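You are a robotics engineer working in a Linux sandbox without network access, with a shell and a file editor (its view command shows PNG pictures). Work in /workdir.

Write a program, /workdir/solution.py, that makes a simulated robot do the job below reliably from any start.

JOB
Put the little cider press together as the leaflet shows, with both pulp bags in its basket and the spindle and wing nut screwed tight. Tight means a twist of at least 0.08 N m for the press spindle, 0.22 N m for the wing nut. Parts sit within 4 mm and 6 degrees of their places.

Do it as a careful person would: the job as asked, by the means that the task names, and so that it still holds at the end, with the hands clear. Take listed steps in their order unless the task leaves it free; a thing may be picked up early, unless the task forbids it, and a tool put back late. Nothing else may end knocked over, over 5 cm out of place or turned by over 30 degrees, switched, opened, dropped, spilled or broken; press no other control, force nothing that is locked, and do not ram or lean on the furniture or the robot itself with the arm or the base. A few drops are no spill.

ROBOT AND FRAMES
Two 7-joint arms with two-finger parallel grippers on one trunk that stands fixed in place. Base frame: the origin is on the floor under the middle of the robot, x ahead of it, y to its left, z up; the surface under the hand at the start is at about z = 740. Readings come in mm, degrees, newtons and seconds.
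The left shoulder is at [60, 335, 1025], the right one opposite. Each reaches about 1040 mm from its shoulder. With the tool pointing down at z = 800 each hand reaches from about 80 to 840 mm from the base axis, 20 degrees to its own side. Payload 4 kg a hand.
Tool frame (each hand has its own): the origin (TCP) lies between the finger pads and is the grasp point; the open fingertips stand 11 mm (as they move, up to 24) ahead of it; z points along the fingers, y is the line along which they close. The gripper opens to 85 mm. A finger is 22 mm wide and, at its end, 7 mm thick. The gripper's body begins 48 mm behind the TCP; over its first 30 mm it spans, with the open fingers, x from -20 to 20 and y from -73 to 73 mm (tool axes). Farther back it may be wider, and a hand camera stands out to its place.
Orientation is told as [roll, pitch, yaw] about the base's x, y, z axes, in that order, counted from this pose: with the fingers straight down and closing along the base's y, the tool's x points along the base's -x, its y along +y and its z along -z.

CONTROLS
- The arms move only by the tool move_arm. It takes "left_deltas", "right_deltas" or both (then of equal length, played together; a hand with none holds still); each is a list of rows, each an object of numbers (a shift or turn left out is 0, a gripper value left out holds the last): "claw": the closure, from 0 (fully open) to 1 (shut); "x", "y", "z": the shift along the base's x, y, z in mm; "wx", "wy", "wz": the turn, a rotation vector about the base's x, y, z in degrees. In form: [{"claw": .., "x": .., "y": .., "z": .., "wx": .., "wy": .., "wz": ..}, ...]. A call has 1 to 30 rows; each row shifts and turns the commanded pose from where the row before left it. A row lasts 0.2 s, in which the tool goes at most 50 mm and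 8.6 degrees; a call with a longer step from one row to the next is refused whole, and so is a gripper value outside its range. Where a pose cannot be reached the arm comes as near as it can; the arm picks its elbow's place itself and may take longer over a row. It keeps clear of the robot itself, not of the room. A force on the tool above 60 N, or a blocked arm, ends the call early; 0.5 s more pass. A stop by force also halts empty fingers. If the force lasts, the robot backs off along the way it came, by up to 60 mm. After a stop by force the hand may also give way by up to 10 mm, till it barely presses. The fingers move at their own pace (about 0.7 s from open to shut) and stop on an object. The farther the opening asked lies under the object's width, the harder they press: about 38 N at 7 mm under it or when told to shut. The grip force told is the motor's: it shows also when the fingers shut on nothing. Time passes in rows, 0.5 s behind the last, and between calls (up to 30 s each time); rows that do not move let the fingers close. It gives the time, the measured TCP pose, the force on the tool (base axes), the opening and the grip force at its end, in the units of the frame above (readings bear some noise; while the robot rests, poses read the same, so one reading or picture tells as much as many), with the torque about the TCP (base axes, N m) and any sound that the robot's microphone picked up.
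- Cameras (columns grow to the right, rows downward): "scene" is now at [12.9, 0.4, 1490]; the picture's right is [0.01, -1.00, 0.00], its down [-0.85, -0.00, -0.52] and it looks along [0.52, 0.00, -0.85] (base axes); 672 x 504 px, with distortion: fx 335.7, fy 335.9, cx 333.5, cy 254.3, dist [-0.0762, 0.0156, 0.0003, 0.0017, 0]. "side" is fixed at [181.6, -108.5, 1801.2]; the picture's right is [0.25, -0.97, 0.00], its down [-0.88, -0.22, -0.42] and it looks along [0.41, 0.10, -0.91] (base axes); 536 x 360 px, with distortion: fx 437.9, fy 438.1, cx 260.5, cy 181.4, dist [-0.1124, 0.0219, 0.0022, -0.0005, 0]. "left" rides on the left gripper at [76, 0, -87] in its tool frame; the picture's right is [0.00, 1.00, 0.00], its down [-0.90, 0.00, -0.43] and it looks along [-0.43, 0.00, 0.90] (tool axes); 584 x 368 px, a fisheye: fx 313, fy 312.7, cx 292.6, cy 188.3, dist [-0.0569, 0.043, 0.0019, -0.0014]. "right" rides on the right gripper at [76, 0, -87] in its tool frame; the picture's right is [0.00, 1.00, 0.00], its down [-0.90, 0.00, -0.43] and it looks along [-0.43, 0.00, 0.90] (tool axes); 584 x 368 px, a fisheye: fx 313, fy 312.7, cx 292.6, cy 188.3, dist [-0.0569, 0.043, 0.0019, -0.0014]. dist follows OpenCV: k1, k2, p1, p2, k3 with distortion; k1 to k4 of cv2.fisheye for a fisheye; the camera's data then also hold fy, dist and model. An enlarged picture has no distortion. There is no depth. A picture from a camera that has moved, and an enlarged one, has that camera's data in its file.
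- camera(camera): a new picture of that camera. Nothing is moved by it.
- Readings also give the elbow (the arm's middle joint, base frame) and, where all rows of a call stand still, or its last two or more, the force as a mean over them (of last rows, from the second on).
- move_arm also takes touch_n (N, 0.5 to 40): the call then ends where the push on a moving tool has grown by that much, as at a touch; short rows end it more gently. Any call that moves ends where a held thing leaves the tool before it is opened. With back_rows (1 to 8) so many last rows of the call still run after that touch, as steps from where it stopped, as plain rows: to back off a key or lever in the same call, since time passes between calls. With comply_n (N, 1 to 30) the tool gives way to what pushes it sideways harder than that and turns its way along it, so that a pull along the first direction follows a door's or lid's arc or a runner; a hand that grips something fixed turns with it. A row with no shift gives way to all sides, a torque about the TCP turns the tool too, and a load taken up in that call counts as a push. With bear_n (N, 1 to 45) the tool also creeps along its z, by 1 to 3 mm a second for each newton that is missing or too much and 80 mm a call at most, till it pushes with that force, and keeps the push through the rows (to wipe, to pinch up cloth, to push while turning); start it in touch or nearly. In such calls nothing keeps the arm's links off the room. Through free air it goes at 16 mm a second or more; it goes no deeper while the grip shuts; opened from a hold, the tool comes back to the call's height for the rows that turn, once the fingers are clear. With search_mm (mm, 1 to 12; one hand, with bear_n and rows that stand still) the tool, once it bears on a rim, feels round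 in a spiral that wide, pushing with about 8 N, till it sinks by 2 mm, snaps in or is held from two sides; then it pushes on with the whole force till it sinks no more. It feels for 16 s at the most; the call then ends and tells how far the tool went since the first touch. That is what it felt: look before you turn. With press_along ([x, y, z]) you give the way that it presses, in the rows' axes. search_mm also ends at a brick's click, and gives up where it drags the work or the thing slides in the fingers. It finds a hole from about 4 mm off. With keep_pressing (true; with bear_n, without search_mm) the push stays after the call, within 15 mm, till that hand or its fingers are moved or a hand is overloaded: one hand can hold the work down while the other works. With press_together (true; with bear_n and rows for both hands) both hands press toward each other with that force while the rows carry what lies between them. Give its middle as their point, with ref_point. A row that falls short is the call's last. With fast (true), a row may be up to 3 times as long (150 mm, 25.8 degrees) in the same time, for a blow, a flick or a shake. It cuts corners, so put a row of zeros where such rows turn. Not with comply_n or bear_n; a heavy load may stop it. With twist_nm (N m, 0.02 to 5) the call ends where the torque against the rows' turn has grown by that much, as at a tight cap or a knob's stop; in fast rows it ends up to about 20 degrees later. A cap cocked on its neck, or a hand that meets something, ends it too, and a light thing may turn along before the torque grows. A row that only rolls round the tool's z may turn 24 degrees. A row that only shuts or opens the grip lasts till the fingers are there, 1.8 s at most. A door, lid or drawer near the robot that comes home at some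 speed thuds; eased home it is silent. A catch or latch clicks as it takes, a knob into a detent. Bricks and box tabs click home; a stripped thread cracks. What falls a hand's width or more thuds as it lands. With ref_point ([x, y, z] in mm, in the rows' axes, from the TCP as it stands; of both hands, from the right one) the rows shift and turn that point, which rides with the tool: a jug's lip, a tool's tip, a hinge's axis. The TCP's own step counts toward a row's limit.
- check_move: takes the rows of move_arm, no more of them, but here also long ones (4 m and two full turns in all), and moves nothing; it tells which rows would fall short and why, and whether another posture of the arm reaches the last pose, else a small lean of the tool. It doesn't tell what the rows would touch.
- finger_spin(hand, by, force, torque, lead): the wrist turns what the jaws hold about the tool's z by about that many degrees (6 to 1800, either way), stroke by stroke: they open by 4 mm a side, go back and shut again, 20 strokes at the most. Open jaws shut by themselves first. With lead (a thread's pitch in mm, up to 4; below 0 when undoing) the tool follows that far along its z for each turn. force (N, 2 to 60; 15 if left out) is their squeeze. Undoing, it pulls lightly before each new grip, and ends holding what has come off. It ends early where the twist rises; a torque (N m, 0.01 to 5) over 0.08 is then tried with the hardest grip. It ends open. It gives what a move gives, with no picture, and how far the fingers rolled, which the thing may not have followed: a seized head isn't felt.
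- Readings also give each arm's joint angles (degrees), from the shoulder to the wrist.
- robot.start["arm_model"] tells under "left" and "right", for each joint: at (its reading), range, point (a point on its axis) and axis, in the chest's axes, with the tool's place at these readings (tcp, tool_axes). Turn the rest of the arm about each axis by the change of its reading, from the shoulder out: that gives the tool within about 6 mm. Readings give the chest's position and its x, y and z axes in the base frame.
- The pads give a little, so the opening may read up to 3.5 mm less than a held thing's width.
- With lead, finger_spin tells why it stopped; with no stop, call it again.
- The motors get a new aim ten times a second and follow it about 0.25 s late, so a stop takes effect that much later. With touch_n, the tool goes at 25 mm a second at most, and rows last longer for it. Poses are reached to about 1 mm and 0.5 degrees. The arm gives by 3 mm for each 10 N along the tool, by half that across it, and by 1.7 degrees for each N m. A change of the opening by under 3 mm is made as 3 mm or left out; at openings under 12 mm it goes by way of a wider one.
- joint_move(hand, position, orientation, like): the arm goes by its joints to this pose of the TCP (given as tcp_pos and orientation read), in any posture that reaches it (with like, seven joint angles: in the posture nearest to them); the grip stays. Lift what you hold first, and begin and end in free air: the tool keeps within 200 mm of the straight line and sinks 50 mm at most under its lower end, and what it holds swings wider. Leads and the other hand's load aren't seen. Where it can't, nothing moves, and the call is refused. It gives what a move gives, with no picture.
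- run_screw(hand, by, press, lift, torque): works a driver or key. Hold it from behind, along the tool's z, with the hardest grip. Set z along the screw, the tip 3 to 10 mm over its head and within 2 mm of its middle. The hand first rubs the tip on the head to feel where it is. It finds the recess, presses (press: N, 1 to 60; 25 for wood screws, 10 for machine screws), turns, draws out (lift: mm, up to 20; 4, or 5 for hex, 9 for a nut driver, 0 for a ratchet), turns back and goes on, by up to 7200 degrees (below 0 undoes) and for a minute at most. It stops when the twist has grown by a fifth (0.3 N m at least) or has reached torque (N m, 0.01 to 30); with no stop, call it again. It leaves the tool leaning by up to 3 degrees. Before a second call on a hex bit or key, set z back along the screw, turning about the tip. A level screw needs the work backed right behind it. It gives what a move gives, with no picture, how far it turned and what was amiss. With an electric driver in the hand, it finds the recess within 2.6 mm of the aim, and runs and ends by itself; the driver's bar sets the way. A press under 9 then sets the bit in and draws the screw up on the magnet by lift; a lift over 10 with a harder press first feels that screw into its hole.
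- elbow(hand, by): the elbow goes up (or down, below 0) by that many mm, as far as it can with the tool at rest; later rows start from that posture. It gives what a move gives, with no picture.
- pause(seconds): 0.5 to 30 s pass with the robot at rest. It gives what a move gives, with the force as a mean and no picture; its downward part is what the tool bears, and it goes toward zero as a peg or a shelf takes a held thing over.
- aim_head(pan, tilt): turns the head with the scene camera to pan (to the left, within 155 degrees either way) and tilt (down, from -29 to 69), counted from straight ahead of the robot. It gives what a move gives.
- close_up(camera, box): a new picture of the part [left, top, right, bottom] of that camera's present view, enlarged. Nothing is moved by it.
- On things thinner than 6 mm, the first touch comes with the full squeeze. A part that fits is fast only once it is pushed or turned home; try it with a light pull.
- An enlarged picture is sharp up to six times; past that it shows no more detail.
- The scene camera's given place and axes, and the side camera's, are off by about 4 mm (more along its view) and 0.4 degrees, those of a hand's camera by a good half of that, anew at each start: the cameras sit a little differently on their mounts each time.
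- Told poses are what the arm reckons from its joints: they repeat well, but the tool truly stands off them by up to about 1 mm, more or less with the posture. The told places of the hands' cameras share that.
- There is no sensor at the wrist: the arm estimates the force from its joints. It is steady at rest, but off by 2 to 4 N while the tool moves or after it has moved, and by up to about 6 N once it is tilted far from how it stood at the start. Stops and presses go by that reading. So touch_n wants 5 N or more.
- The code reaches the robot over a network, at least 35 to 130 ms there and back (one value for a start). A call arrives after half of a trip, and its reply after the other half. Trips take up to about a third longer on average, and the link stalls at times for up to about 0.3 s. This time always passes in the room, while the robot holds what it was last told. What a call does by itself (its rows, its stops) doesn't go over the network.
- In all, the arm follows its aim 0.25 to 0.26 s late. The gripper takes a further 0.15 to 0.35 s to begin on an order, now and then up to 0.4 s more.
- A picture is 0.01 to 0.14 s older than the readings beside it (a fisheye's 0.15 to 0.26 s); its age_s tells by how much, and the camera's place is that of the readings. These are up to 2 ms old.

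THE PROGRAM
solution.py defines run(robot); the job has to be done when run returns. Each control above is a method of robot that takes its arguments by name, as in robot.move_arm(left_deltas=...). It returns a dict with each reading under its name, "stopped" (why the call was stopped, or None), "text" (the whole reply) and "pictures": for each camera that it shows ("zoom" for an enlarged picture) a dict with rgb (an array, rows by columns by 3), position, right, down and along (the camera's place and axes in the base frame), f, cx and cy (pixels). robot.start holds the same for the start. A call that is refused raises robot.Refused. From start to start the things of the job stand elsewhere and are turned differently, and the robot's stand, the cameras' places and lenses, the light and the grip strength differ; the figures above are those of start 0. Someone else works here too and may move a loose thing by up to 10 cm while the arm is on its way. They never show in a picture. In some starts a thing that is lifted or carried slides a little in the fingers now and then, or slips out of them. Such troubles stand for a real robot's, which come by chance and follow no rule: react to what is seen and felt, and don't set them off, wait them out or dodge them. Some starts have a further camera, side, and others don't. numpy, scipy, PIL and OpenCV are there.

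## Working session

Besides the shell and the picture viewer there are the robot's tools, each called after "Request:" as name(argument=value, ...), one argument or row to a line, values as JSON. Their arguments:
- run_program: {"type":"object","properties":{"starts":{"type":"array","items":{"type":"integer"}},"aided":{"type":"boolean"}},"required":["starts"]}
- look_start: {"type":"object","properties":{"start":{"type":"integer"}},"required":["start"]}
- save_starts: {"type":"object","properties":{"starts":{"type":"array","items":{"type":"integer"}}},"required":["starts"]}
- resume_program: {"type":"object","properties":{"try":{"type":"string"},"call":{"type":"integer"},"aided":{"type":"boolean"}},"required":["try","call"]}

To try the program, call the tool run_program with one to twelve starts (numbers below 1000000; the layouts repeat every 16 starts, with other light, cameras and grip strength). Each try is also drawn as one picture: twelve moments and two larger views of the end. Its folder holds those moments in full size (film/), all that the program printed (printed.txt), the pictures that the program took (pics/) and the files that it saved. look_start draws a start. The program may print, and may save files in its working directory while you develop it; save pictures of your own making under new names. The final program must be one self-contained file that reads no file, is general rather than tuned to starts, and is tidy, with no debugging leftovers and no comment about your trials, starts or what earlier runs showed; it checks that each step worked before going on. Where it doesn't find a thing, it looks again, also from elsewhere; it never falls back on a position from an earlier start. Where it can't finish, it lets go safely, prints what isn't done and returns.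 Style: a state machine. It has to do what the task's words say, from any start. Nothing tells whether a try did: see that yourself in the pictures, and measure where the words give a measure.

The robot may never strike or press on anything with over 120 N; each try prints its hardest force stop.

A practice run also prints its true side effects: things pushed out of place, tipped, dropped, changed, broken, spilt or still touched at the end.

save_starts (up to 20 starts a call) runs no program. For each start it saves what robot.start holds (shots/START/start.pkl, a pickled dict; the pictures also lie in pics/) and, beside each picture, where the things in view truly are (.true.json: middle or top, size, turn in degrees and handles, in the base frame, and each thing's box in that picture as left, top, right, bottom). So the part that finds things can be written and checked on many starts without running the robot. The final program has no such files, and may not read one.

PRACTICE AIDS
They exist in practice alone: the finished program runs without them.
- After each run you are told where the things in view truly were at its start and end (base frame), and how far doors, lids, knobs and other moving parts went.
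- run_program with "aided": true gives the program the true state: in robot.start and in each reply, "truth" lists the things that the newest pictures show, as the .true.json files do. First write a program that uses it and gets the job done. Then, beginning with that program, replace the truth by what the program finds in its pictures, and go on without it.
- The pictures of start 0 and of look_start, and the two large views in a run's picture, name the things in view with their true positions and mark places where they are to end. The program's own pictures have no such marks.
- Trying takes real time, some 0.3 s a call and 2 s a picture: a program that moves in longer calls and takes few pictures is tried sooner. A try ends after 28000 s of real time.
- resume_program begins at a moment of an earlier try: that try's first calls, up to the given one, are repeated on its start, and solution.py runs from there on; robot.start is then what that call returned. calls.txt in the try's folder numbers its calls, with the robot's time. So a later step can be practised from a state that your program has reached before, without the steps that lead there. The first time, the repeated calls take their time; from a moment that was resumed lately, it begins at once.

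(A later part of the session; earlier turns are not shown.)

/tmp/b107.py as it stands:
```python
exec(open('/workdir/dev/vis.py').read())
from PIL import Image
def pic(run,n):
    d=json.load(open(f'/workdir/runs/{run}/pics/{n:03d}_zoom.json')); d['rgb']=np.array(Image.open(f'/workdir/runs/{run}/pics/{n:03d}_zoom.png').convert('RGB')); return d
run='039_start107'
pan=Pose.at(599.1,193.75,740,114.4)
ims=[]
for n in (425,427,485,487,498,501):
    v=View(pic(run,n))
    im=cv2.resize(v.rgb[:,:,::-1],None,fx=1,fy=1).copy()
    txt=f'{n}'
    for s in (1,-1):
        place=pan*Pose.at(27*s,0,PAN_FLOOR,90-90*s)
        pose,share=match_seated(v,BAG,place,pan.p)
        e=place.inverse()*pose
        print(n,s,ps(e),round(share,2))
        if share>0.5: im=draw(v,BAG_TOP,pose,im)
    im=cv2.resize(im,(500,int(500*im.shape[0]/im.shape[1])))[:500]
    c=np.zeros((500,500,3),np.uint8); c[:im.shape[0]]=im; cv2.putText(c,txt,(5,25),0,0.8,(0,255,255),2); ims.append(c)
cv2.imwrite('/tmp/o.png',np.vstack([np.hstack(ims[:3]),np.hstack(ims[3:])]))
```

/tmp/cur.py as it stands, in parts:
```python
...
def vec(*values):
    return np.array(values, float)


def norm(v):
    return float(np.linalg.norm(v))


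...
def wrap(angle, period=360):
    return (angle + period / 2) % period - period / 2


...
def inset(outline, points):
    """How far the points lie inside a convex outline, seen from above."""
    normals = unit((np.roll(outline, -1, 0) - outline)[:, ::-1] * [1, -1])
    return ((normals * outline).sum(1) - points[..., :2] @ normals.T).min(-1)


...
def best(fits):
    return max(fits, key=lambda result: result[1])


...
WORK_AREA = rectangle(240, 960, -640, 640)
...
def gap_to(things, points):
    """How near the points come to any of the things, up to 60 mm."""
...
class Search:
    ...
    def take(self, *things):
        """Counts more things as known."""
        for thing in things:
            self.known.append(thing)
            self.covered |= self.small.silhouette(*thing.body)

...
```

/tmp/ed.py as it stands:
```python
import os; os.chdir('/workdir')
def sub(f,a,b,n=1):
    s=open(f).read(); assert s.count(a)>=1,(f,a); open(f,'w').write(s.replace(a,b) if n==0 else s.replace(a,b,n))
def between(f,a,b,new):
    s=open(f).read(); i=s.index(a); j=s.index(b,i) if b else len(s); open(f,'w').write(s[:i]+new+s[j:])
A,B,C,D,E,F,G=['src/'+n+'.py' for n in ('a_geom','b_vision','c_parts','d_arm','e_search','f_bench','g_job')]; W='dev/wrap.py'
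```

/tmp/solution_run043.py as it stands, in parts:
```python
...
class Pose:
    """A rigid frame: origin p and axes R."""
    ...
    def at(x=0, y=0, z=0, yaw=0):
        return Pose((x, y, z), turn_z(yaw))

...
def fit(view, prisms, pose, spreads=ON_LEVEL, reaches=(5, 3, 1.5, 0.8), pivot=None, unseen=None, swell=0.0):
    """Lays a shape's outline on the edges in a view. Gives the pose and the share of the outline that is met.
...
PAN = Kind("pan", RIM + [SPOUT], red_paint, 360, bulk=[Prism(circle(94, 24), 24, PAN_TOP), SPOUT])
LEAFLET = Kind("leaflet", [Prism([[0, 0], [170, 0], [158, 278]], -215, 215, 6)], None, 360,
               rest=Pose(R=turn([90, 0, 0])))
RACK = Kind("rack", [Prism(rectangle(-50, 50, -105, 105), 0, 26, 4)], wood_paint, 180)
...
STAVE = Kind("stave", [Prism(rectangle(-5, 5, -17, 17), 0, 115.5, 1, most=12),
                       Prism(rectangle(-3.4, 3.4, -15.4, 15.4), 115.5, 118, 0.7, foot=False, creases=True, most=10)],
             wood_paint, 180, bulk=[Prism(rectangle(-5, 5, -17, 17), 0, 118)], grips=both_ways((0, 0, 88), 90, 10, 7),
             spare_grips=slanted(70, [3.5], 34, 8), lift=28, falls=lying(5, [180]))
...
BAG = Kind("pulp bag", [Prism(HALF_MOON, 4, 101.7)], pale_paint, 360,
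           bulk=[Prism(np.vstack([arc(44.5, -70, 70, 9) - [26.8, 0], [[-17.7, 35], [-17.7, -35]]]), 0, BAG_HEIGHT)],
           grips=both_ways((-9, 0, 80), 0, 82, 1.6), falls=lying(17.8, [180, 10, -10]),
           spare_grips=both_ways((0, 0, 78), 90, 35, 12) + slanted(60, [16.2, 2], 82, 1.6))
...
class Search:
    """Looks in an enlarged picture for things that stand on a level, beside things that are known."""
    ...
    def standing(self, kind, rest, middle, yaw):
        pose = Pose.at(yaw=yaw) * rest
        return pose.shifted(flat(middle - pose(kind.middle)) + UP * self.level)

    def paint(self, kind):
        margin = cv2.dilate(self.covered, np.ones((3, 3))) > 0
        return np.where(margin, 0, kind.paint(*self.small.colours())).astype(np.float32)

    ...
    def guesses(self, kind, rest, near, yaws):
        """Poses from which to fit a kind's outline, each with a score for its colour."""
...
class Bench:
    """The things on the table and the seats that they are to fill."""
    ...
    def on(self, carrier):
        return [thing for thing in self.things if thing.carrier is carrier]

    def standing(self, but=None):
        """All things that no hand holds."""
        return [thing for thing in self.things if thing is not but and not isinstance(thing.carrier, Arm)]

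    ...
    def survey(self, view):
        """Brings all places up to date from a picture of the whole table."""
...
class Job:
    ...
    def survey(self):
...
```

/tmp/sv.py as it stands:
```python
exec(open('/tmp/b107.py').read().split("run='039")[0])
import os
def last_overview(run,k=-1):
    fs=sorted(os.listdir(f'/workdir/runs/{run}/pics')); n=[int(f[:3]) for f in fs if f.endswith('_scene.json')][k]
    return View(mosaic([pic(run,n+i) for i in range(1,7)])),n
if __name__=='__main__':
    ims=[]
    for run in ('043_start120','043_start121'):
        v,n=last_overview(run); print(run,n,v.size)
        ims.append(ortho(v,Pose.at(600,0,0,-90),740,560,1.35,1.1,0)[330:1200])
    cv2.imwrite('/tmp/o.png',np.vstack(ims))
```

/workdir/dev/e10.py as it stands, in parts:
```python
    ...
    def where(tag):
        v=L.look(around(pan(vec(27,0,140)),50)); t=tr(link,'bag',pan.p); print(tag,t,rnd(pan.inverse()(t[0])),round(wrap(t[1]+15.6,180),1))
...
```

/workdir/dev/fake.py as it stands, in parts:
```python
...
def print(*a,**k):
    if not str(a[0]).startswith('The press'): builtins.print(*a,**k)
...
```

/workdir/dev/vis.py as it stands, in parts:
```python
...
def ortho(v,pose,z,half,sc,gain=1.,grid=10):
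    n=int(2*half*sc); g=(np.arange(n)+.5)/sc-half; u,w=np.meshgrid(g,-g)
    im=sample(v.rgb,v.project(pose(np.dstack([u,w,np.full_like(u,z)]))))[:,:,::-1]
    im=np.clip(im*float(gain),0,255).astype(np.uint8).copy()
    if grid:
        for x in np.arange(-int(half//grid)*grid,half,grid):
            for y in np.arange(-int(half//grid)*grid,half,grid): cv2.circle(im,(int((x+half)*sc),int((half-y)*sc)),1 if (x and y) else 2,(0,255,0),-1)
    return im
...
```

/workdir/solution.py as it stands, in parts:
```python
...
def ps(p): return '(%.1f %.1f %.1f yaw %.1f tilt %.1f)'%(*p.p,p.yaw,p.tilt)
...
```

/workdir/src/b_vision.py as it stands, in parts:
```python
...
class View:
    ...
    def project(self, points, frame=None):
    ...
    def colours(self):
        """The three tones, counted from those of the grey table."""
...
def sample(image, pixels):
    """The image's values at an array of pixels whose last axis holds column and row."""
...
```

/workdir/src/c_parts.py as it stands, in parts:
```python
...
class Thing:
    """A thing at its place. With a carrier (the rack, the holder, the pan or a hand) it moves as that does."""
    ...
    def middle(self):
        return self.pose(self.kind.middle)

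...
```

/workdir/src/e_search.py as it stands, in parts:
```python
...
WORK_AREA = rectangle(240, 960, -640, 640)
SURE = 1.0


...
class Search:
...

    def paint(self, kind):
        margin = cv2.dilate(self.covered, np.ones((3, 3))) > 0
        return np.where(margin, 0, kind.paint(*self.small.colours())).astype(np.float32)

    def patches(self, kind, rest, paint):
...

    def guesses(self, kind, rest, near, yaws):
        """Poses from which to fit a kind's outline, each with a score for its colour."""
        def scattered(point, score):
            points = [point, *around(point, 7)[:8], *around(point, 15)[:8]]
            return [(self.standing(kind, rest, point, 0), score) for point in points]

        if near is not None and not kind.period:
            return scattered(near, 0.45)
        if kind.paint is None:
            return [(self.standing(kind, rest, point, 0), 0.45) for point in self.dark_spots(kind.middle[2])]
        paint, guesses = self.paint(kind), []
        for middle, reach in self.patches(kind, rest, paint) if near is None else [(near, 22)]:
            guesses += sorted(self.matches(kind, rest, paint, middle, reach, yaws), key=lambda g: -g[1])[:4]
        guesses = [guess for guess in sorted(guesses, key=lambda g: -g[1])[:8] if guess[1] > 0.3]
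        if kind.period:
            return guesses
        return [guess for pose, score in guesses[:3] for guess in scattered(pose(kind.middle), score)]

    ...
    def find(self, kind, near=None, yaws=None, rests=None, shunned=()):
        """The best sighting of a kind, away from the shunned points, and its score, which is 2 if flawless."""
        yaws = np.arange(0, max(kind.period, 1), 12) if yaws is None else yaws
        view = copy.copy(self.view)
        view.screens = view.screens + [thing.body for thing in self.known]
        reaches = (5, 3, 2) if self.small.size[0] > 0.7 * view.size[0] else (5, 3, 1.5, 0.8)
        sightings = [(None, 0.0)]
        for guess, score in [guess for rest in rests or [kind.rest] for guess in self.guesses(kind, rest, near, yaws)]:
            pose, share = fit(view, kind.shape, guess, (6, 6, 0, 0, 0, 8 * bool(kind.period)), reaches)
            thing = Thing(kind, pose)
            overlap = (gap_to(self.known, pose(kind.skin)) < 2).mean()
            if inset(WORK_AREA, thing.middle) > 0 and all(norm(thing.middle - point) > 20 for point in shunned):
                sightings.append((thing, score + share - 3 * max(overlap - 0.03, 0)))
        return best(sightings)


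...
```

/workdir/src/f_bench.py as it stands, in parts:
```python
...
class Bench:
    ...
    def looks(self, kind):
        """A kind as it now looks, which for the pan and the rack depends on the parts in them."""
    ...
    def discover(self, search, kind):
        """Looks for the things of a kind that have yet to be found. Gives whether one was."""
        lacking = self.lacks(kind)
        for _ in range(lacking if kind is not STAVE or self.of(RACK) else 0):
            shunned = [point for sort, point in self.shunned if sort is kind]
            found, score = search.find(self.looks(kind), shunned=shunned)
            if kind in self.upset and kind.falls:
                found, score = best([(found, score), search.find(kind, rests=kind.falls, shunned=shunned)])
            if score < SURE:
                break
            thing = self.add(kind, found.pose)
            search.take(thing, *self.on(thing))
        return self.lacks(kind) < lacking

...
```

Request:
run_program(
  starts=[8,9],
)

```text
start 8: the program crashed; ended at 212 s after 124 calls; force stops 0; side effects: none; picture: runs/045_start8/film.png
truly, at the start (base frame, mm): cider press pan middle [585.0, 92.0, 767.0], turned -16.0 degrees; oak stave middle [465.0, 435.0, 805.0], turned -90.0 degrees; oak stave middle [465.0, 385.0, 805.0], turned -90.0 degrees; oak stave middle [465.0, 335.0, 805.0], turned -90.0 degrees; oak stave middle [465.0, 285.0, 805.0], turned -90.0 degrees; oak stave middle [520.0, 435.0, 805.0], turned -90.0 degrees; oak stave middle [520.0, 385.0, 805.0], turned -90.0 degrees; oak stave middle [520.0, 335.0, 805.0], turned -90.0 degrees; oak stave middle [520.0, 285.0, 805.0], turned -90.0 degrees; basket hoop middle [712.0, 432.0, 749.0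], turned -67.0 degrees; pulp bag middle [547.0, -92.0, 792.0], turned 107.0 degrees; half round board middle [609.0, -274.0, 753.0], turned -80.0 degrees; pressing block middle [564.0, -185.0, 752.0], turned -55.0 degrees; pulp bag middle [463.0, -268.0, 792.0], turned -55.0 degrees; half round board middle [471.0, -170.0, 753.0], turned -90.0 degrees; pressing block middle [450.0, -392.0, 752.0], turned -169.0 degrees
truly, at the end (base frame, mm): cider press pan middle [585.0, 92.0, 767.0], turned -16.0 degrees; oak stave middle [465.0, 435.0, 805.0], turned -90.0 degrees; oak stave middle [465.0, 385.0, 805.0], turned -90.0 degrees; oak stave middle [465.0, 335.0, 805.0], turned -90.0 degrees; oak stave middle [465.0, 285.0, 805.0], turned -90.0 degrees; oak stave middle [520.0, 435.0, 805.0], turned -90.0 degrees; oak stave middle [520.0, 385.0, 805.0], turned -90.0 degrees; oak stave middle [520.0, 335.0, 805.0], turned -90.0 degrees; oak stave middle [520.0, 285.0, 805.0], turned -90.0 degrees; basket hoop middle [712.0, 432.0, 749.0], turned -67.0 degrees; pulp bag middle [415.0, 5.0, 758.0], turned 95.0 degrees; half round board middle [653.0, -264.0, 753.0], turned -101.0 degrees; pressing block middle [564.0, -185.0, 752.0], turned -55.0 degrees; pulp bag middle [472.0, -280.0, 757.0], turned 89.0 degrees; half round board middle [471.0, -170.0, 753.0], turned -90.0 degrees; pressing block middle [450.0, -392.0, 752.0], turned -169.0 degrees
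toppled pulp bag [ 480.         -280.          739.46252941] [('(547.0 -93.5 739.5 yaw 108.5 tilt 0.0)', array([0., 0., 1.])), ('(572.4 -277.3 757.3 yaw -170.9 tilt 90.0)', array([-0.98,  0.17,  0.  ]))]
drag pulp bag right lean 0 (572.4 -277.3 757.3 yaw -170.9 tilt 90.0) middle [ 520.4 -276.4  757.3] shift [-48.3 -12.9   0. ]
   after (420.2 -280.4 757.3 yaw 8.3 tilt 90.0) [0.1 7.4 0. ]
toppled pulp bag [440.         -40.         739.46252941] [('(420.1 -280.4 757.3 yaw 8.3 tilt 90.0)', array([-0.98,  0.17,  0.  ])), ('(345.8 -40.5 757.3 yaw -179.8 tilt 90.0)', array([ 1.,  0., -0.]))]
drag pulp bag left lean 0 (345.8 -40.5 757.3 yaw -179.8 tilt 90.0) middle [397.8 -40.3 757.3] shift [12.9 48.3  0. ]
   after (362.8 8.9 757.3 yaw 175.0 tilt 90.0) [ 3.9 -3.6  0. ]
Traceback (most recent call last):
  File "solution.py", line 2152, in run
    raise SystemError('experiment over')
SystemError: experiment over

start 9: the program crashed; ended at 106 s after 66 calls; force stops 0; side effects: none; picture: runs/045_start9/film.png
truly, at the start (base frame, mm): cider press pan middle [622.0, 63.0, 767.0], turned -12.0 degrees; oak stave middle [466.0, 385.0, 805.0], turned -90.0 degrees; oak stave middle [466.0, 335.0, 805.0], turned -90.0 degrees; oak stave middle [466.0, 285.0, 805.0], turned -90.0 degrees; oak stave middle [466.0, 235.0, 805.0], turned -90.0 degrees; oak stave middle [521.0, 385.0, 805.0], turned -90.0 degrees; oak stave middle [521.0, 335.0, 805.0], turned -90.0 degrees; oak stave middle [521.0, 285.0, 805.0], turned -90.0 degrees; oak stave middle [521.0, 235.0, 805.0], turned -90.0 degrees; basket hoop middle [684.0, 411.0, 749.0], turned 56.0 degrees; pulp bag middle [647.0, -216.0, 792.0], turned 115.0 degrees; half round board middle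 [427.0, -193.0, 753.0], turned 180.0 degrees; pressing block middle [741.0, -234.0, 752.0], turned 160.0 degrees; pulp bag middle [773.0, -71.0, 792.0], turned 2.0 degrees; half round board middle [508.0, -325.0, 753.0], turned -85.0 degrees; pressing block middle [525.0, -210.0, 752.0], turned 30.0 degrees
truly, at the end (base frame, mm): cider press pan middle [622.0, 63.0, 767.0], turned -12.0 degrees; oak stave middle [466.0, 385.0, 805.0], turned -90.0 degrees; oak stave middle [466.0, 335.0, 805.0], turned -90.0 degrees; oak stave middle [466.0, 285.0, 805.0], turned -90.0 degrees; oak stave middle [466.0, 235.0, 805.0], turned -90.0 degrees; oak stave middle [521.0, 385.0, 805.0], turned -90.0 degrees; oak stave middle [521.0, 335.0, 805.0], turned -90.0 degrees; oak stave middle [521.0, 285.0, 805.0], turned -90.0 degrees; oak stave middle [521.0, 235.0, 805.0], turned -90.0 degrees; basket hoop middle [684.0, 411.0, 749.0], turned 56.0 degrees; pulp bag middle [425.0, 117.0, 757.0], turned 91.0 degrees; half round board middle [427.0, -193.0, 753.0], turned 180.0 degrees; pressing block middle [741.0, -234.0, 752.0], turned 160.0 degrees; pulp bag middle [773.0, -71.0, 792.0], turned 2.0 degrees; half round board middle [508.0, -325.0, 753.0], turned -85.0 degrees; pressing block middle [525.0, -210.0, 752.0], turned 30.0 degrees
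toppled pulp bag [460.         120.         739.81787999] [('(776.7 -67.4 739.8 yaw 2.7 tilt 0.0)', array([0., 0., 1.]))]
Traceback (most recent call last):
  File "solution.py", line 2149, in run
    t=topple(min([t for t in b.of(BAG) if not t.toppled],key=lambda t:min(norm(t.middle-a.shoulder) for a in job.arms)),angle)
  File "solution.py", line 2131, in topple
    job.plan=min(plans,key=lambda p:p.cost); arm=job.plan.arm
             ~~~^^^^^^^^^^^^^^^^^^^^^^^^^^^
ValueError: min() iterable argument is empty
```

```bash
cd /workdir && cp /tmp/solution_run043.py solution.py; cat > /tmp/p4.py <<'E'
__name__='x'
exec(open('/tmp/sv.py').read())
run='045_start9'
v=last_overview(run)[0]
b=Bench(); b.survey(last_overview(run,1)[0]); b.upset={BAG}; b.survey(v)
for t in b.on(None): print(t.kind.name,ps(t.pose))
s=Search(v,740,[t for t in b.standing() if t.kind in (PAN,RACK,STAVE,LEAFLET) or t.kind is BAG])
for rest in BAG.falls:
    for g,sc in s.guesses(BAG,rest,None,np.arange(0,360,12)):
        pose,share=fit(v,BAG.shape,g,(6,6,0,0,0,8),(5,3,2)); print(rnd(g(BAG.middle)),round(sc,2),rnd(pose(BAG.middle)),round(share,2))
a=ortho(v,Pose.at(520,100,0,-90),757,200,1.8,1.1,0)
pv=copy.copy(s.small); pv.rgb=(np.dstack([s.paint(BAG)]*3)*255).astype(np.uint8)
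cv2.imwrite('/tmp/o.png',np.hstack([a,ortho(pv,Pose.at(520,100,0,-90),757,200,1.8,1.,0)]))
E
timeout 200 python3 /tmp/p4.py
```

```text
pan (618.2 80.9 740.0 yaw -9.4 tilt 0.0)
rack (488.6 313.1 740.0 yaw 0.3 tilt 0.0)
leaflet (849.1 160.3 740.0 yaw 1.5 tilt 90.0)
spindle holder (667.3 222.0 740.0 yaw 0.6 tilt 0.0)
pulp bag (770.1 -62.7 740.0 yaw 2.7 tilt 0.0)
hoop (677.5 415.7 740.0 yaw 0.0 tilt 0.0)
board (508.0 -293.3 740.0 yaw -84.3 tilt 0.0)
board (452.4 -188.0 740.0 yaw -178.9 tilt 0.0)
block (742.4 -224.9 740.0 yaw 161.1 tilt 0.0)
block (525.1 -203.3 740.0 yaw 27.1 tilt 0.0)
wing nut (587.1 -103.5 740.0 yaw 5.9 tilt 0.0)
washer (444.8 -36.7 740.0 yaw 0.0 tilt 0.0)
[427.8, -175.7, 757.8] 0.55 [432.3, -176.6, 757.8] 0.22
[427.8, -175.7, 757.8] 0.55 [426.6, -174.5, 757.8] 0.16
[433.0, -181.9, 757.8] 0.54 [432.4, -176.7, 757.8] 0.24
[433.0, -181.9, 757.8] 0.54 [432.7, -178.2, 757.8] 0.12
[497.3, 161.2, 757.8] 0.54 [494.4, 166.2, 757.8] 0.47
[497.3, 161.2, 757.8] 0.54 [495.9, 166.2, 757.8] 0.5
[417.7, 112.6, 757.8] 0.53 [417.2, 110.2, 757.8] 0.27
[417.7, 112.6, 757.8] 0.53 [417.3, 111.8, 757.8] 0.33
[418.4, -172.6, 757.8] 0.58 [418.7, -171.1, 757.8] 0.16
[413.3, -175.6, 757.8] 0.57 [412.9, -175.4, 757.8] 0.17
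[423.6, -176.0, 757.8] 0.56 [427.0, -173.3, 757.8] 0.22
[401.4, 109.4, 757.8] 0.55 [400.0, 109.0, 757.8] 0.35
[400.4, 113.0, 757.8] 0.54 [397.3, 111.9, 757.8] 0.32
[419.5, -178.3, 757.8] 0.54 [422.9, -179.6, 757.8] 0.16
[410.5, 111.1, 757.8] 0.53 [410.4, 110.9, 757.8] 0.41
[409.5, 111.0, 757.8] 0.53 [406.3, 111.4, 757.8] 0.4
[418.4, -172.6, 757.8] 0.58 [417.6, -171.8, 757.8] 0.18
[413.3, -175.6, 757.8] 0.57 [413.0, -174.4, 757.8] 0.16
[423.6, -176.0, 757.8] 0.56 [426.5, -174.4, 757.8] 0.18
[401.4, 109.4, 757.8] 0.55 [399.3, 110.7, 757.8] 0.32
[400.4, 113.0, 757.8] 0.54 [397.9, 112.8, 757.8] 0.33
[419.5, -178.3, 757.8] 0.54 [422.9, -178.3, 757.8] 0.18
[410.5, 111.1, 757.8] 0.53 [410.7, 109.2, 757.8] 0.39
[409.5, 111.0, 757.8] 0.53 [406.2, 109.9, 757.8] 0.41
```

View /tmp/o.png

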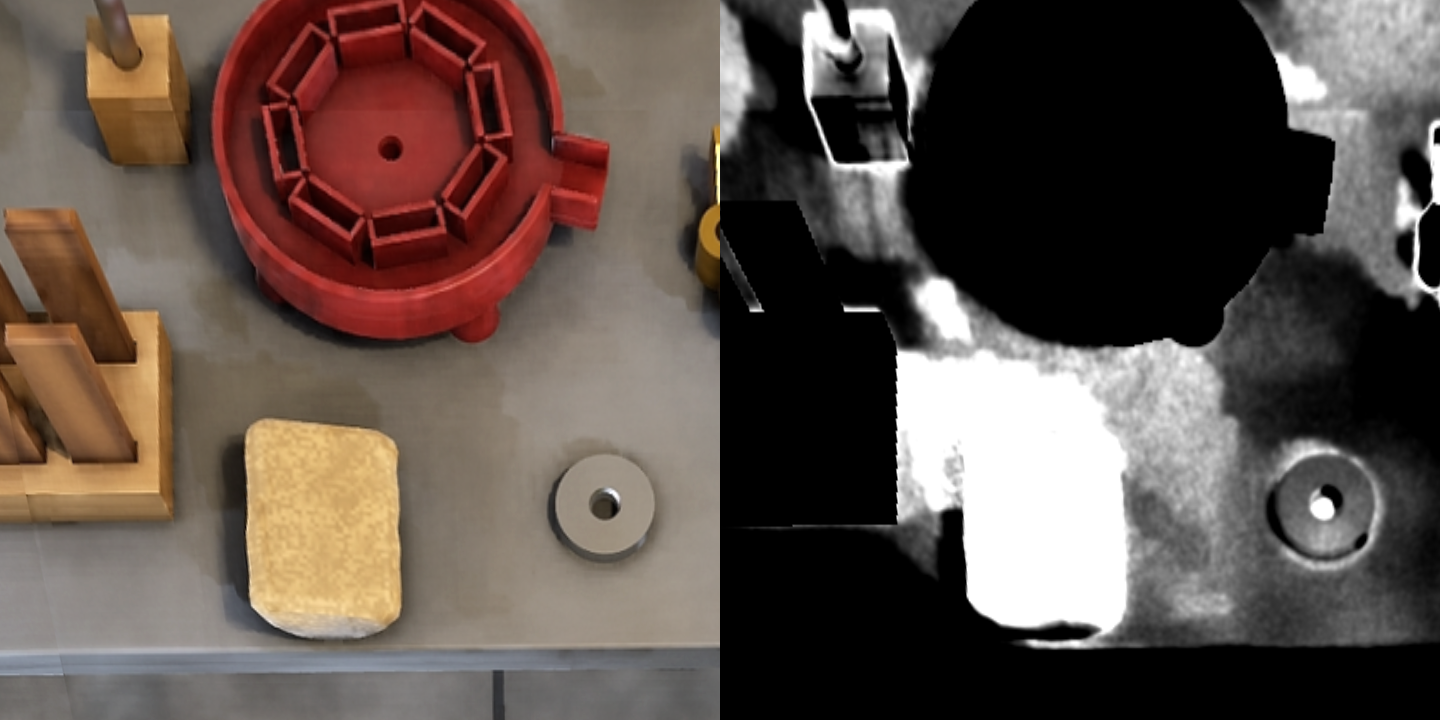

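```bash
cd /workdir && cat src/b_vision.py | sed -n 1,140p; cat > /tmp/p5.py <<'E'
__name__='x'
exec(open('/tmp/sv.py').read())
run='045_start9'
v=last_overview(run)[0]; s=Search(v,740)
C=np.dstack(s.small.colours())
for p in [(420,115,775),(400,100,775),(500,150,740),(480,190,740),(520,100,740),(440,40,740),(600,-50,740),(760,-60,844),(440,-190,752)]:
    print(p,sample(C,s.small.project(np.array([p],float))).round(2))
E
timeout 100 python3 /tmp/p5.py
```

```text
# ---------------------------------------------------------------- pictures

NO_MOUNT_ERROR = np.zeros(6)


class View:
    """A picture with its camera. The frame's axes are the picture's right, down and depth.

    Screens are bodies that hide what lies behind them. Twins are the same view with the hand elsewhere; an edge
    counts only if they show it too, as they do for a thing in the fingers.
    """

    def __init__(self, picture, mount=NO_MOUNT_ERROR, screens=()):
        axes = np.array([picture["right"], picture["down"], picture["along"]], float).T
        self.told = Pose(picture["position"], Rotation.from_matrix(axes).as_matrix())
        self.frame = self.told.nudged(mount)
        self.focal = vec(picture["f"], picture.get("fy", picture["f"]))
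        self.middle = vec(picture["cx"], picture["cy"])
        self.model, self.dist = picture.get("model"), picture.get("dist")
        self.rgb = np.asarray(picture["rgb"])
        self.size = vec(self.rgb.shape[1], self.rgb.shape[0])
        self.screens, self.twins = list(screens), []
        self.cache = {}

    @property
    def eye(self):
        return self.frame.p

    def project(self, points, frame=None):
        frame = frame or self.frame
        local = (np.asarray(points, float) - frame.p) @ frame.R
        xy = local[..., :2] / np.maximum(local[..., 2:], 1e-3)
        r = np.linalg.norm(xy, axis=-1, keepdims=True) + 1e-9
        if self.model == "fisheye":
            a = np.arctan(r)
            xy = xy / r * a * (1 + sum(k * a ** (2 * i + 2) for i, k in enumerate(self.dist)))
        elif self.model:
            k1, k2, p1, p2, k3 = self.dist
            x, y, r = xy[..., :1], xy[..., 1:], r.clip(0, 1.8)
            xy = xy * (1 + k1 * r ** 2 + k2 * r ** 4 + k3 * r ** 6) + np.concatenate(
                [2 * p1 * x * y + p2 * (r * r + 2 * x * x), p1 * (r * r + 2 * y * y) + 2 * p2 * x * y], -1)
        return xy * self.focal + self.middle

    def on_level(self, pixels, z):
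        """Where the rays of an enlarged picture's pixels meet the height z."""
        xy = (np.asarray(pixels, float) - self.middle) / self.focal
        rays = np.concatenate([xy, np.ones_like(xy[..., :1])], -1) @ self.frame.R.T
        return self.eye + rays * ((z - self.eye[2]) / rays[..., 2:])

    def pixels_per_mm(self, point):
        return self.focal[0] / max((point - self.eye) @ self.frame.R[:, 2], 1)

    def inside(self, pixels, margin=2):
        return ((pixels >= margin) & (pixels <= self.size - 1 - margin)).all(-1)

    def shows(self, points):
        return self.inside(self.project(points)) & ~hidden(self.screens, points, self.eye, 1.5)

    def tones(self):
        """Lightness, warmth and redness, on a scale that shade and exposure only shift."""
        if "tones" not in self.cache:
            smooth = cv2.GaussianBlur(self.rgb.astype(np.float32), (0, 0), 1.0)
            r, g, b = np.moveaxis(np.log(smooth + 12), 2, 0)
            self.cache["tones"] = np.dstack([0.4 * r + 0.45 * g + 0.15 * b, r - b, r - g])
        return self.cache["tones"]

    def colours(self):
        """The three tones, counted from those of the grey table."""
        if "colours" not in self.cache:
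            tones = self.tones()[::4, ::4].reshape(-1, 3)
            tones = tones[tones[:, 0] > np.percentile(tones[:, 0], 85) - 0.7]
            grey = tones[tones[:, 1] < np.percentile(tones[:, 1], 15) + 0.1]
            self.cache["colours"] = np.moveaxis(self.tones() - np.median(grey, 0), 2, 0)
        return self.cache["colours"]

    def clutter(self, spots, radius):
        """How sharp the edges are that the picture shows within a radius of each spot."""
        if "edges" not in self.cache:
            slopes = np.gradient(cv2.GaussianBlur(self.tones(), (0, 0), 1.5), axis=(0, 1))
            self.cache["edges"] = cv2.dilate(np.linalg.norm(np.dstack(slopes), axis=2), np.ones((11, 11)))
        disc = np.vstack([np.c_[circle(share * radius, 20), np.zeros(20)] for share in (0.2, 0.4, 0.6, 0.8, 1)])
        return sample(self.cache["edges"], self.project(spots[:, None] + disc)).max(1)

    def reduced(self, factor):
        """The same enlarged picture with fewer pixels."""
        view = copy.copy(self)
        view.rgb = cv2.resize(self.rgb, None, fx=factor, fy=factor, interpolation=cv2.INTER_AREA)
        view.focal, view.middle = self.focal * factor, (self.middle + 0.5) * factor - 0.5
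        view.size, view.cache = vec(*view.rgb.shape[1::-1]), {}
        return view

    def silhouette(self, prisms, pose, corner=(0, 0), size=None):
        """The pixels that a shape covers, in the whole picture or in a part of it."""
        mask = np.zeros(np.array(self.size if size is None else size, int)[::-1], np.uint8)
        for prism in prisms:
            pixels = (self.project(pose(prism.corners)) - corner).clip(-9000, 9000)
            cv2.fillConvexPoly(mask, cv2.convexHull(np.round(pixels * 8).astype(np.int32)), 1, shift=3)
        return mask


def sample(image, pixels):
    """The image's values at an array of pixels whose last axis holds column and row."""
    points = pixels.reshape(-1, 2).astype(np.float32)
    padded = np.zeros((-(-max(len(points), 1) // 1024) * 1024, 2), np.float32)
    padded[:len(points)] = points
    values = cv2.remap(image, padded.reshape(-1, 1024, 2), None, cv2.INTER_LINEAR, borderMode=cv2.BORDER_REPLICATE)
    return values.reshape(len(padded), -1)[:len(points)].reshape(pixels.shape[:-1] + image.shape[2:])


def edge_normals(view, pose, points, tangents, outward):
    """The pixels of outline points and the directions out of the shape there."""
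    pixels = view.project(pose(points))
    normals = unit((view.project(pose(points + tangents)) - pixels)[:, ::-1] * [1, -1])
    side = ((view.project(pose(points + 0.5 * outward)) - pixels) * normals).sum(1)
    return pixels, normals * np.where(side < 0, -1, 1)[:, None]


def edge_strength(slopes, contrasts):
    """How much the changes of tones on the way out of a shape look like its edge."""
    known = (-slopes * contrasts).sum(-1).clip(0)
    return np.where(contrasts.any(-1), known, np.linalg.norm(slopes * vec(1, 1.3, 1.3), axis=-1))


class Edges:
    """The edges that a view shows near the outline of a shape, within reach mm."""

    def __init__(self, view, prisms, pose, reach, floor=0.012):
        outline = contour(prisms, pose, view.eye)
        use = view.shows(pose(outline[0]))
        self.count = len(use)
        points, tangents, outward, contrasts = (column[use] for column in outline)
        self.view, self.in_view = view, len(points)
        self.scale = view.pixels_per_mm(pose(points.mean(0)) if len(points) else pose.p)
        pixels, normals = edge_normals(view, pose, points, tangents, outward)
        span = max(reach * self.scale, 2.0)
        offsets = np.arange(-np.ceil(span) - 1, np.ceil(span) + 1.1, 0.5)
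        lines = pixels[:, None] + normals[:, None] * offsets[:, None]
        beside = normals[:, None, ::-1] * [1, -1]
        profiles = [sum(sample(twin.tones(), lines + k * beside) for k in (-3, -1.5, 0, 1.5, 3)) / 5
(420, 115, 775) [[0.42 0.55 0.16]]
(400, 100, 775) [[0.39 0.56 0.16]]
(500, 150, 740) [[-0.23  0.32  0.11]]
(480, 190, 740) [[-0.23  0.26  0.09]]
(520, 100, 740) [[-0.15  0.19  0.07]]
(440, 40, 740) [[0.01 0.16 0.06]]
(600, -50, 740) [[0.01 0.16 0.06]]
(760, -60, 844) [[0.35 0.53 0.17]]
(440, -190, 752) [[0.49 0.44 0.13]]
```

```bash
cd /workdir && python3 - <<'E'
exec(open('/tmp/ed.py').read())
sub(E,'''SURE = 1.0
''','''SURE, CLEAR = 1.0, 1.45
TINTS = (vec(0, 0, 0), vec(0, 0.18, 0.06))
''')
sub(E,'''    def paint(self, kind):
        margin = cv2.dilate(self.covered, np.ones((3, 3))) > 0
        return np.where(margin, 0, kind.paint(*self.small.colours())).astype(np.float32)
''','''    def paint(self, kind, tint):
        """How much each pixel has the kind's colour, in a light of this tint."""
        margin = cv2.dilate(self.covered, np.ones((3, 3))) > 0
        return np.where(margin, 0, kind.paint(*self.small.colours() - tint[:, None, None])).astype(np.float32)
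''')
sub(E,"def guesses(self, kind, rest, near, yaws):","def guesses(self, kind, rest, near, yaws, tint):")
sub(E,"paint, guesses = self.paint(kind), []","paint, guesses = self.paint(kind, tint), []")
between(E,'''        for guess, score in [guess for rest in rests or''','''        return best(sightings)
''','''        for tint in TINTS if kind.paint else TINTS[:1]:
            guesses = [guess for rest in rests or [kind.rest] for guess in self.guesses(kind, rest, near, yaws, tint)]
            for guess, score in guesses:
                pose, share = fit(view, kind.shape, guess, (6, 6, 0, 0, 0, 8 * bool(kind.period)), reaches)
                thing = Thing(kind, pose)
                overlap = (gap_to(self.known, pose(kind.skin)) < 2).mean()
                if inset(WORK_AREA, thing.middle) > 0 and all(norm(thing.middle - point) > 20 for point in shunned):
                    sightings.append((thing, score + share - 3 * max(overlap - 0.03, 0)))
            if best(sightings)[1] > CLEAR:
                break
''')
E
cat > /tmp/p6.py <<'E'
__name__='x'
exec(open('/tmp/sv.py').read())
import time
of=Search.find; log=[]
def find(self,kind,*a,**k):
    r=of(self,kind,*a,**k); log.append((kind.name,r)); return r
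Search.find=find
T=TINTS
def go(v,tints,upset=()):
    global TINTS
    TINTS=tints; log.clear(); b=Bench(); b.upset=set(upset); t=time.time(); b.survey(v); return b,list(log),time.time()-t
if sys.argv[1]=='a':
    v=last_overview('045_start9')[0]
    for tints in (T[:1],T):
        b,l,t=go(v,tints,[BAG]); print('%.1fs'%t,[(k,r[0] and rnd(r[0].middle[:2],0),round(r[1],2)) for k,r in l])
else:
  for s in map(int,sys.argv[1:]):
    run=('039' if s<116 else '043')+'_start%d'%s; v=last_overview(run,1)[0]
    b0,l0,t0=go(v,T[:1]); b1,l1,t1=go(v,T)
    d=[(k,round(r0[1],2),round(r1[1],2),r0[0] and r1[0] and round(norm(r0[0].middle-r1[0].middle),1),r0[0] and r1[0] and round(wrap(r0[0].pose.yaw-r1[0].pose.yaw),0)) for (k,r0),(_,r1) in zip(l0,l1) if r0[1]!=r1[1]]
    print(s,'%.1f %.1f'%(t0,t1),len(b0.things),len(b1.things),'weak',[(k,round(r[1],2)) for k,r in l0 if r[1]<CLEAR],'changed',d,flush=True)
E
timeout 100 python3 /tmp/p6.py a; (timeout 400 python3 /tmp/p6.py $(seq 104 115) > /tmp/d1.txt 2>&1 & timeout 400 python3 /tmp/p6.py $(seq 116 127) > /tmp/d2.txt 2>&1; wait); sed 's/np.float64//g' /tmp/d1.txt /tmp/d2.txt
```

```text
15.3s [('pan', [618.0, 69.0], 1.66), ('rack', [489.0, 313.0], 1.88), ('pulp bag', [770.0, -63.0], 1.55), ('pulp bag', [410.0, 111.0], 0.94), ('pulp bag', [383.0, -170.0], 0.96), ('pulp bag', [410.0, 111.0], 0.94), ('spindle holder', [667.0, 222.0], 1.66), ('hoop', [677.0, 416.0], 1.66), ('board', [510.0, -317.0], 1.75), ('board', [428.0, -188.0], 1.43), ('block', [742.0, -225.0], 1.67), ('block', [525.0, -203.0], 1.56), ('wing nut', [587.0, -103.0], 1.44), ('washer', [445.0, -37.0], 1.3)]
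19.3s [('pan', [618.0, 69.0], 1.66), ('rack', [489.0, 313.0], 1.88), ('pulp bag', [770.0, -63.0], 1.55), ('pulp bag', [423.0, 120.0], 1.65), ('pulp bag', [770.0, -63.0], 1.55), ('pulp bag', [817.0, -71.0], 1.6), ('spindle holder', [667.0, 222.0], 1.66), ('hoop', [677.0, 416.0], 1.66), ('board', [510.0, -317.0], 1.75), ('board', [428.0, -188.0], 1.78), ('block', [742.0, -225.0], 1.67), ('block', [525.0, -203.0], 1.56), ('wing nut', [587.0, -103.0], 1.44), ('washer', [445.0, -37.0], 1.3)]
104 5.0 5.1 22 22 weak [('block', 1.34), ('washer', 1.3)] changed []
105 5.7 5.8 21 21 weak [('block', 0.0), ('wing nut', 1.39), ('washer', 1.28)] changed []
106 5.1 5.0 22 22 weak [('washer', 1.3)] changed []
107 4.7 5.1 22 22 weak [('wing nut', 1.44), ('washer', 1.39)] changed []
108 7.0 7.6 22 22 weak [('washer', 1.28)] changed []
109 5.3 5.0 22 22 weak [('washer', 1.26)] changed []
110 5.3 5.6 22 22 weak [('wing nut', 1.27), ('washer', 1.17)] changed []
111 5.6 5.9 22 22 weak [('wing nut', 1.21), ('washer', 1.26)] changed []
112 5.4 5.3 22 22 weak [('washer', 1.28)] changed []
113 6.1 6.0 22 22 weak [('block', 1.43), ('washer', 1.3)] changed []
114 6.1 6.2 22 22 weak [('wing nut', 1.44), ('washer', 1.32)] changed []
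115 4.3 4.2 22 22 weak [('washer', 1.33)] changed []
116 5.2 5.2 22 22 weak [('washer', 1.21)] changed []
117 5.4 5.3 22 22 weak [('washer', 1.34)] changed []
118 5.5 5.4 22 22 weak [('washer', 1.36)] changed []
119 4.8 5.0 22 22 weak [('wing nut', 1.44), ('washer', 1.16)] changed []
120 5.3 5.5 22 22 weak [('washer', 1.33)] changed []
121 6.0 6.0 21 21 weak [('block', 0.92), ('wing nut', 1.39), ('washer', 1.35)] changed []
122 5.8 6.4 22 22 weak [('washer', 1.38)] changed []
123 6.0 6.0 22 22 weak [('washer', 1.23)] changed []
124 5.0 4.9 22 22 weak [('washer', 1.33)] changed []
125 5.0 5.1 22 22 weak [('wing nut', 1.42), ('washer', 1.12)] changed []
126 5.8 6.1 22 22 weak [('wing nut', 1.35), ('washer', 1.38)] changed []
127 5.1 5.1 22 22 weak [('wing nut', 1.25), ('washer', 1.25)] changed []
```

```bash
cd /workdir && python3 - <<'E'
exec(open('/tmp/ed.py').read())
sub(F,'''            found, score = search.find(self.looks(kind), shunned=shunned)
            if kind in self.upset and kind.falls:
                found, score = best([(found, score), search.find(kind, rests=kind.falls, shunned=shunned)])
''','''            rests = [kind.rest] + kind.falls * (kind in self.upset)
            found, score = search.find(self.looks(kind), rests=rests, shunned=shunned)
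''')
E
cat > /tmp/p7.py <<'E'
__name__='x'
exec(open('/tmp/sv.py').read())
T=TINTS
runs=[('039' if s<116 else '043')+'_start%d'%s for s in map(int,sys.argv[1:])]
jobs=[(r,1) for r in runs]+([('045_start9',-1),('045_start8',-1),('043_start120',-1)] if sys.argv[1]=='104' else [])
for run,k in jobs:
    v=last_overview(run,k)[0]; b=Bench(); s=Search(v,740)
    for kind in (PAN,RACK): b.discover(s,kind)
    out=[]
    for i in range(2):
        row=[]
        for tint in T:
            TINTS=[tint]
            row+=[s.find(BAG),s.find(BAG,rests=BAG.falls)]
        TINTS=T; f,sc=s.find(BAG,rests=[BAG.rest]+BAG.falls)
        if not f: out.append('none'); break
        out.append('%s %s %.2f [%s]'%('LYING' if f.toppled else 'up',rnd(f.middle[:2],0),sc,' '.join('%.2f%s'%(r[1],'' if r[0] and norm(r[0].middle-f.middle)<90 else 'x') for r in row))); s.take(f)
    print(run,out,flush=True)
E
(timeout 500 python3 /tmp/p7.py $(seq 104 113) > /tmp/d1.txt 2>&1 & timeout 500 python3 /tmp/p7.py $(seq 114 127) > /tmp/d2.txt 2>&1; wait); sed 's/np.float64//g' /tmp/d1.txt /tmp/d2.txt
```

```text
039_start104 ['up [452.0, -257.0] 1.78 [1.78 1.31 0.91x 1.00x]', 'up [536.0, -83.0] 1.55 [1.55 0.96x 0.91x 1.00x]']
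039_start105 ['up [778.0, -77.0] 1.85 [1.85 1.42 1.72 1.40]', 'up [655.0, -223.0] 1.78 [1.78 1.21 1.50 1.15x]']
039_start106 ['up [689.0, 28.0] 1.87 [1.87 1.45 1.75 1.42]', 'up [337.0, -109.0] 1.72 [1.72 1.08 1.26 0.78x]']
039_start107 ['up [797.0, 135.0] 1.86 [1.86 1.53 1.71 1.39]', 'up [579.0, -41.0] 1.76 [1.76 0.92 1.33 0.86x]']
039_start108 ['up [663.0, 42.0] 1.79 [1.79 1.50 1.11 1.24]', 'up [402.0, -24.0] 1.74 [1.74 1.21 1.33 0.86x]']
039_start109 ['up [645.0, -230.0] 1.69 [1.69 1.37 1.28 1.17]', 'up [564.0, -153.0] 1.75 [1.75 1.41 1.03 1.07]']
039_start110 ['up [800.0, 46.0] 1.85 [1.85 1.36 1.73 1.41x]', 'up [741.0, -292.0] 1.84 [1.84 1.31 1.70 1.41]']
039_start111 ['up [443.0, -183.0] 1.84 [1.84 1.53x 0.91x 1.03x]', 'up [644.0, -109.0] 1.79 [1.79 1.53 0.91 1.03]']
039_start112 ['up [730.0, -21.0] 1.81 [1.81 1.37 1.61 1.16]', 'up [731.0, -196.0] 1.75 [1.75 1.13 1.15 0.98]']
039_start113 ['up [655.0, 86.0] 1.81 [1.81 1.43 1.74 1.45]', 'up [632.0, -61.0] 1.74 [1.74 1.40 1.53 1.16]']
045_start9 ['up [770.0, -63.0] 1.55 [1.55 0.94x 1.86 1.65x]', 'LYING [423.0, 120.0] 1.65 [0.96x 0.94 1.09 1.65]']
045_start8 ['LYING [480.0, -273.0] 1.77 [1.36x 1.77 1.30x 1.65]', 'LYING [422.0, 13.0] 1.64 [1.36 1.64 1.30 1.49]']
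043_start120 ['LYING [419.0, -365.0] 1.69 [1.15x 1.69 1.14x 1.60]', 'LYING [675.0, 422.0] 1.32 [1.15 1.32 1.14 1.27]']
039_start114 ['up [843.0, -109.0] 1.80 [1.80 1.46 1.44x 1.41]', 'up [712.0, -421.0] 1.74 [1.74 1.20 1.44 1.16x]']
039_start115 ['up [647.0, -107.0] 1.83 [1.83 1.35x 1.64x 1.24x]', 'up [782.0, -132.0] 1.88 [1.88 1.36 1.71 1.28]']
043_start116 ['up [634.0, -387.0] 1.84 [1.84 1.28x 1.63 1.05]', 'up [539.0, -84.0] 1.82 [1.82 1.28 1.52 1.09x]']
043_start117 ['up [434.0, -265.0] 1.81 [1.81 1.20 1.50x 0.82x]', 'up [562.0, -48.0] 1.76 [1.76 1.08 1.50 0.83x]']
043_start118 ['up [466.0, -258.0] 1.80 [1.80 1.35x 1.55x 1.16x]', 'up [739.0, -4.0] 1.77 [1.77 1.35 1.55 1.16]']
043_start119 ['up [718.0, -121.0] 1.73 [1.73 1.05 1.50 0.91x]', 'up [457.0, -329.0] 1.65 [1.65 1.00 0.79x 0.91x]']
043_start120 ['up [452.0, -262.0] 1.81 [1.81 1.25 1.49 0.99x]', 'up [538.0, -87.0] 1.69 [1.69 0.90x 1.43 0.99x]']
043_start121 ['up [767.0, -66.0] 1.88 [1.88 1.41 1.69 1.35]', 'up [643.0, -212.0] 1.83 [1.83 1.21x 1.57 1.21x]']
043_start122 ['up [686.0, 21.0] 1.85 [1.85 1.42 1.77 1.38]', 'up [335.0, -112.0] 1.64 [1.64 1.03 0.87x 0.79x]']
043_start123 ['up [584.0, -34.0] 1.78 [1.78 1.34x 1.63x 1.22x]', 'up [810.0, 144.0] 1.75 [1.75 1.34 1.63 1.22]']
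043_start124 ['up [668.0, 51.0] 1.80 [1.80 1.46 1.43 1.13]', 'up [407.0, -17.0] 1.67 [1.67 1.12 1.03 0.92]']
043_start125 ['up [558.0, -144.0] 1.71 [1.71 1.32 1.33x 1.17x]', 'up [638.0, -222.0] 1.83 [1.83 1.43 1.34 1.25]']
043_start126 ['up [791.0, 40.0] 1.84 [1.84 1.36 1.63x 1.35x]', 'up [732.0, -296.0] 1.81 [1.81 1.28 1.63 1.35]']
043_start127 ['up [445.0, -181.0] 1.77 [1.77 1.54x 0.99 1.15x]', 'up [643.0, -109.0] 1.68 [1.68 1.54 0.94 1.15]']
```

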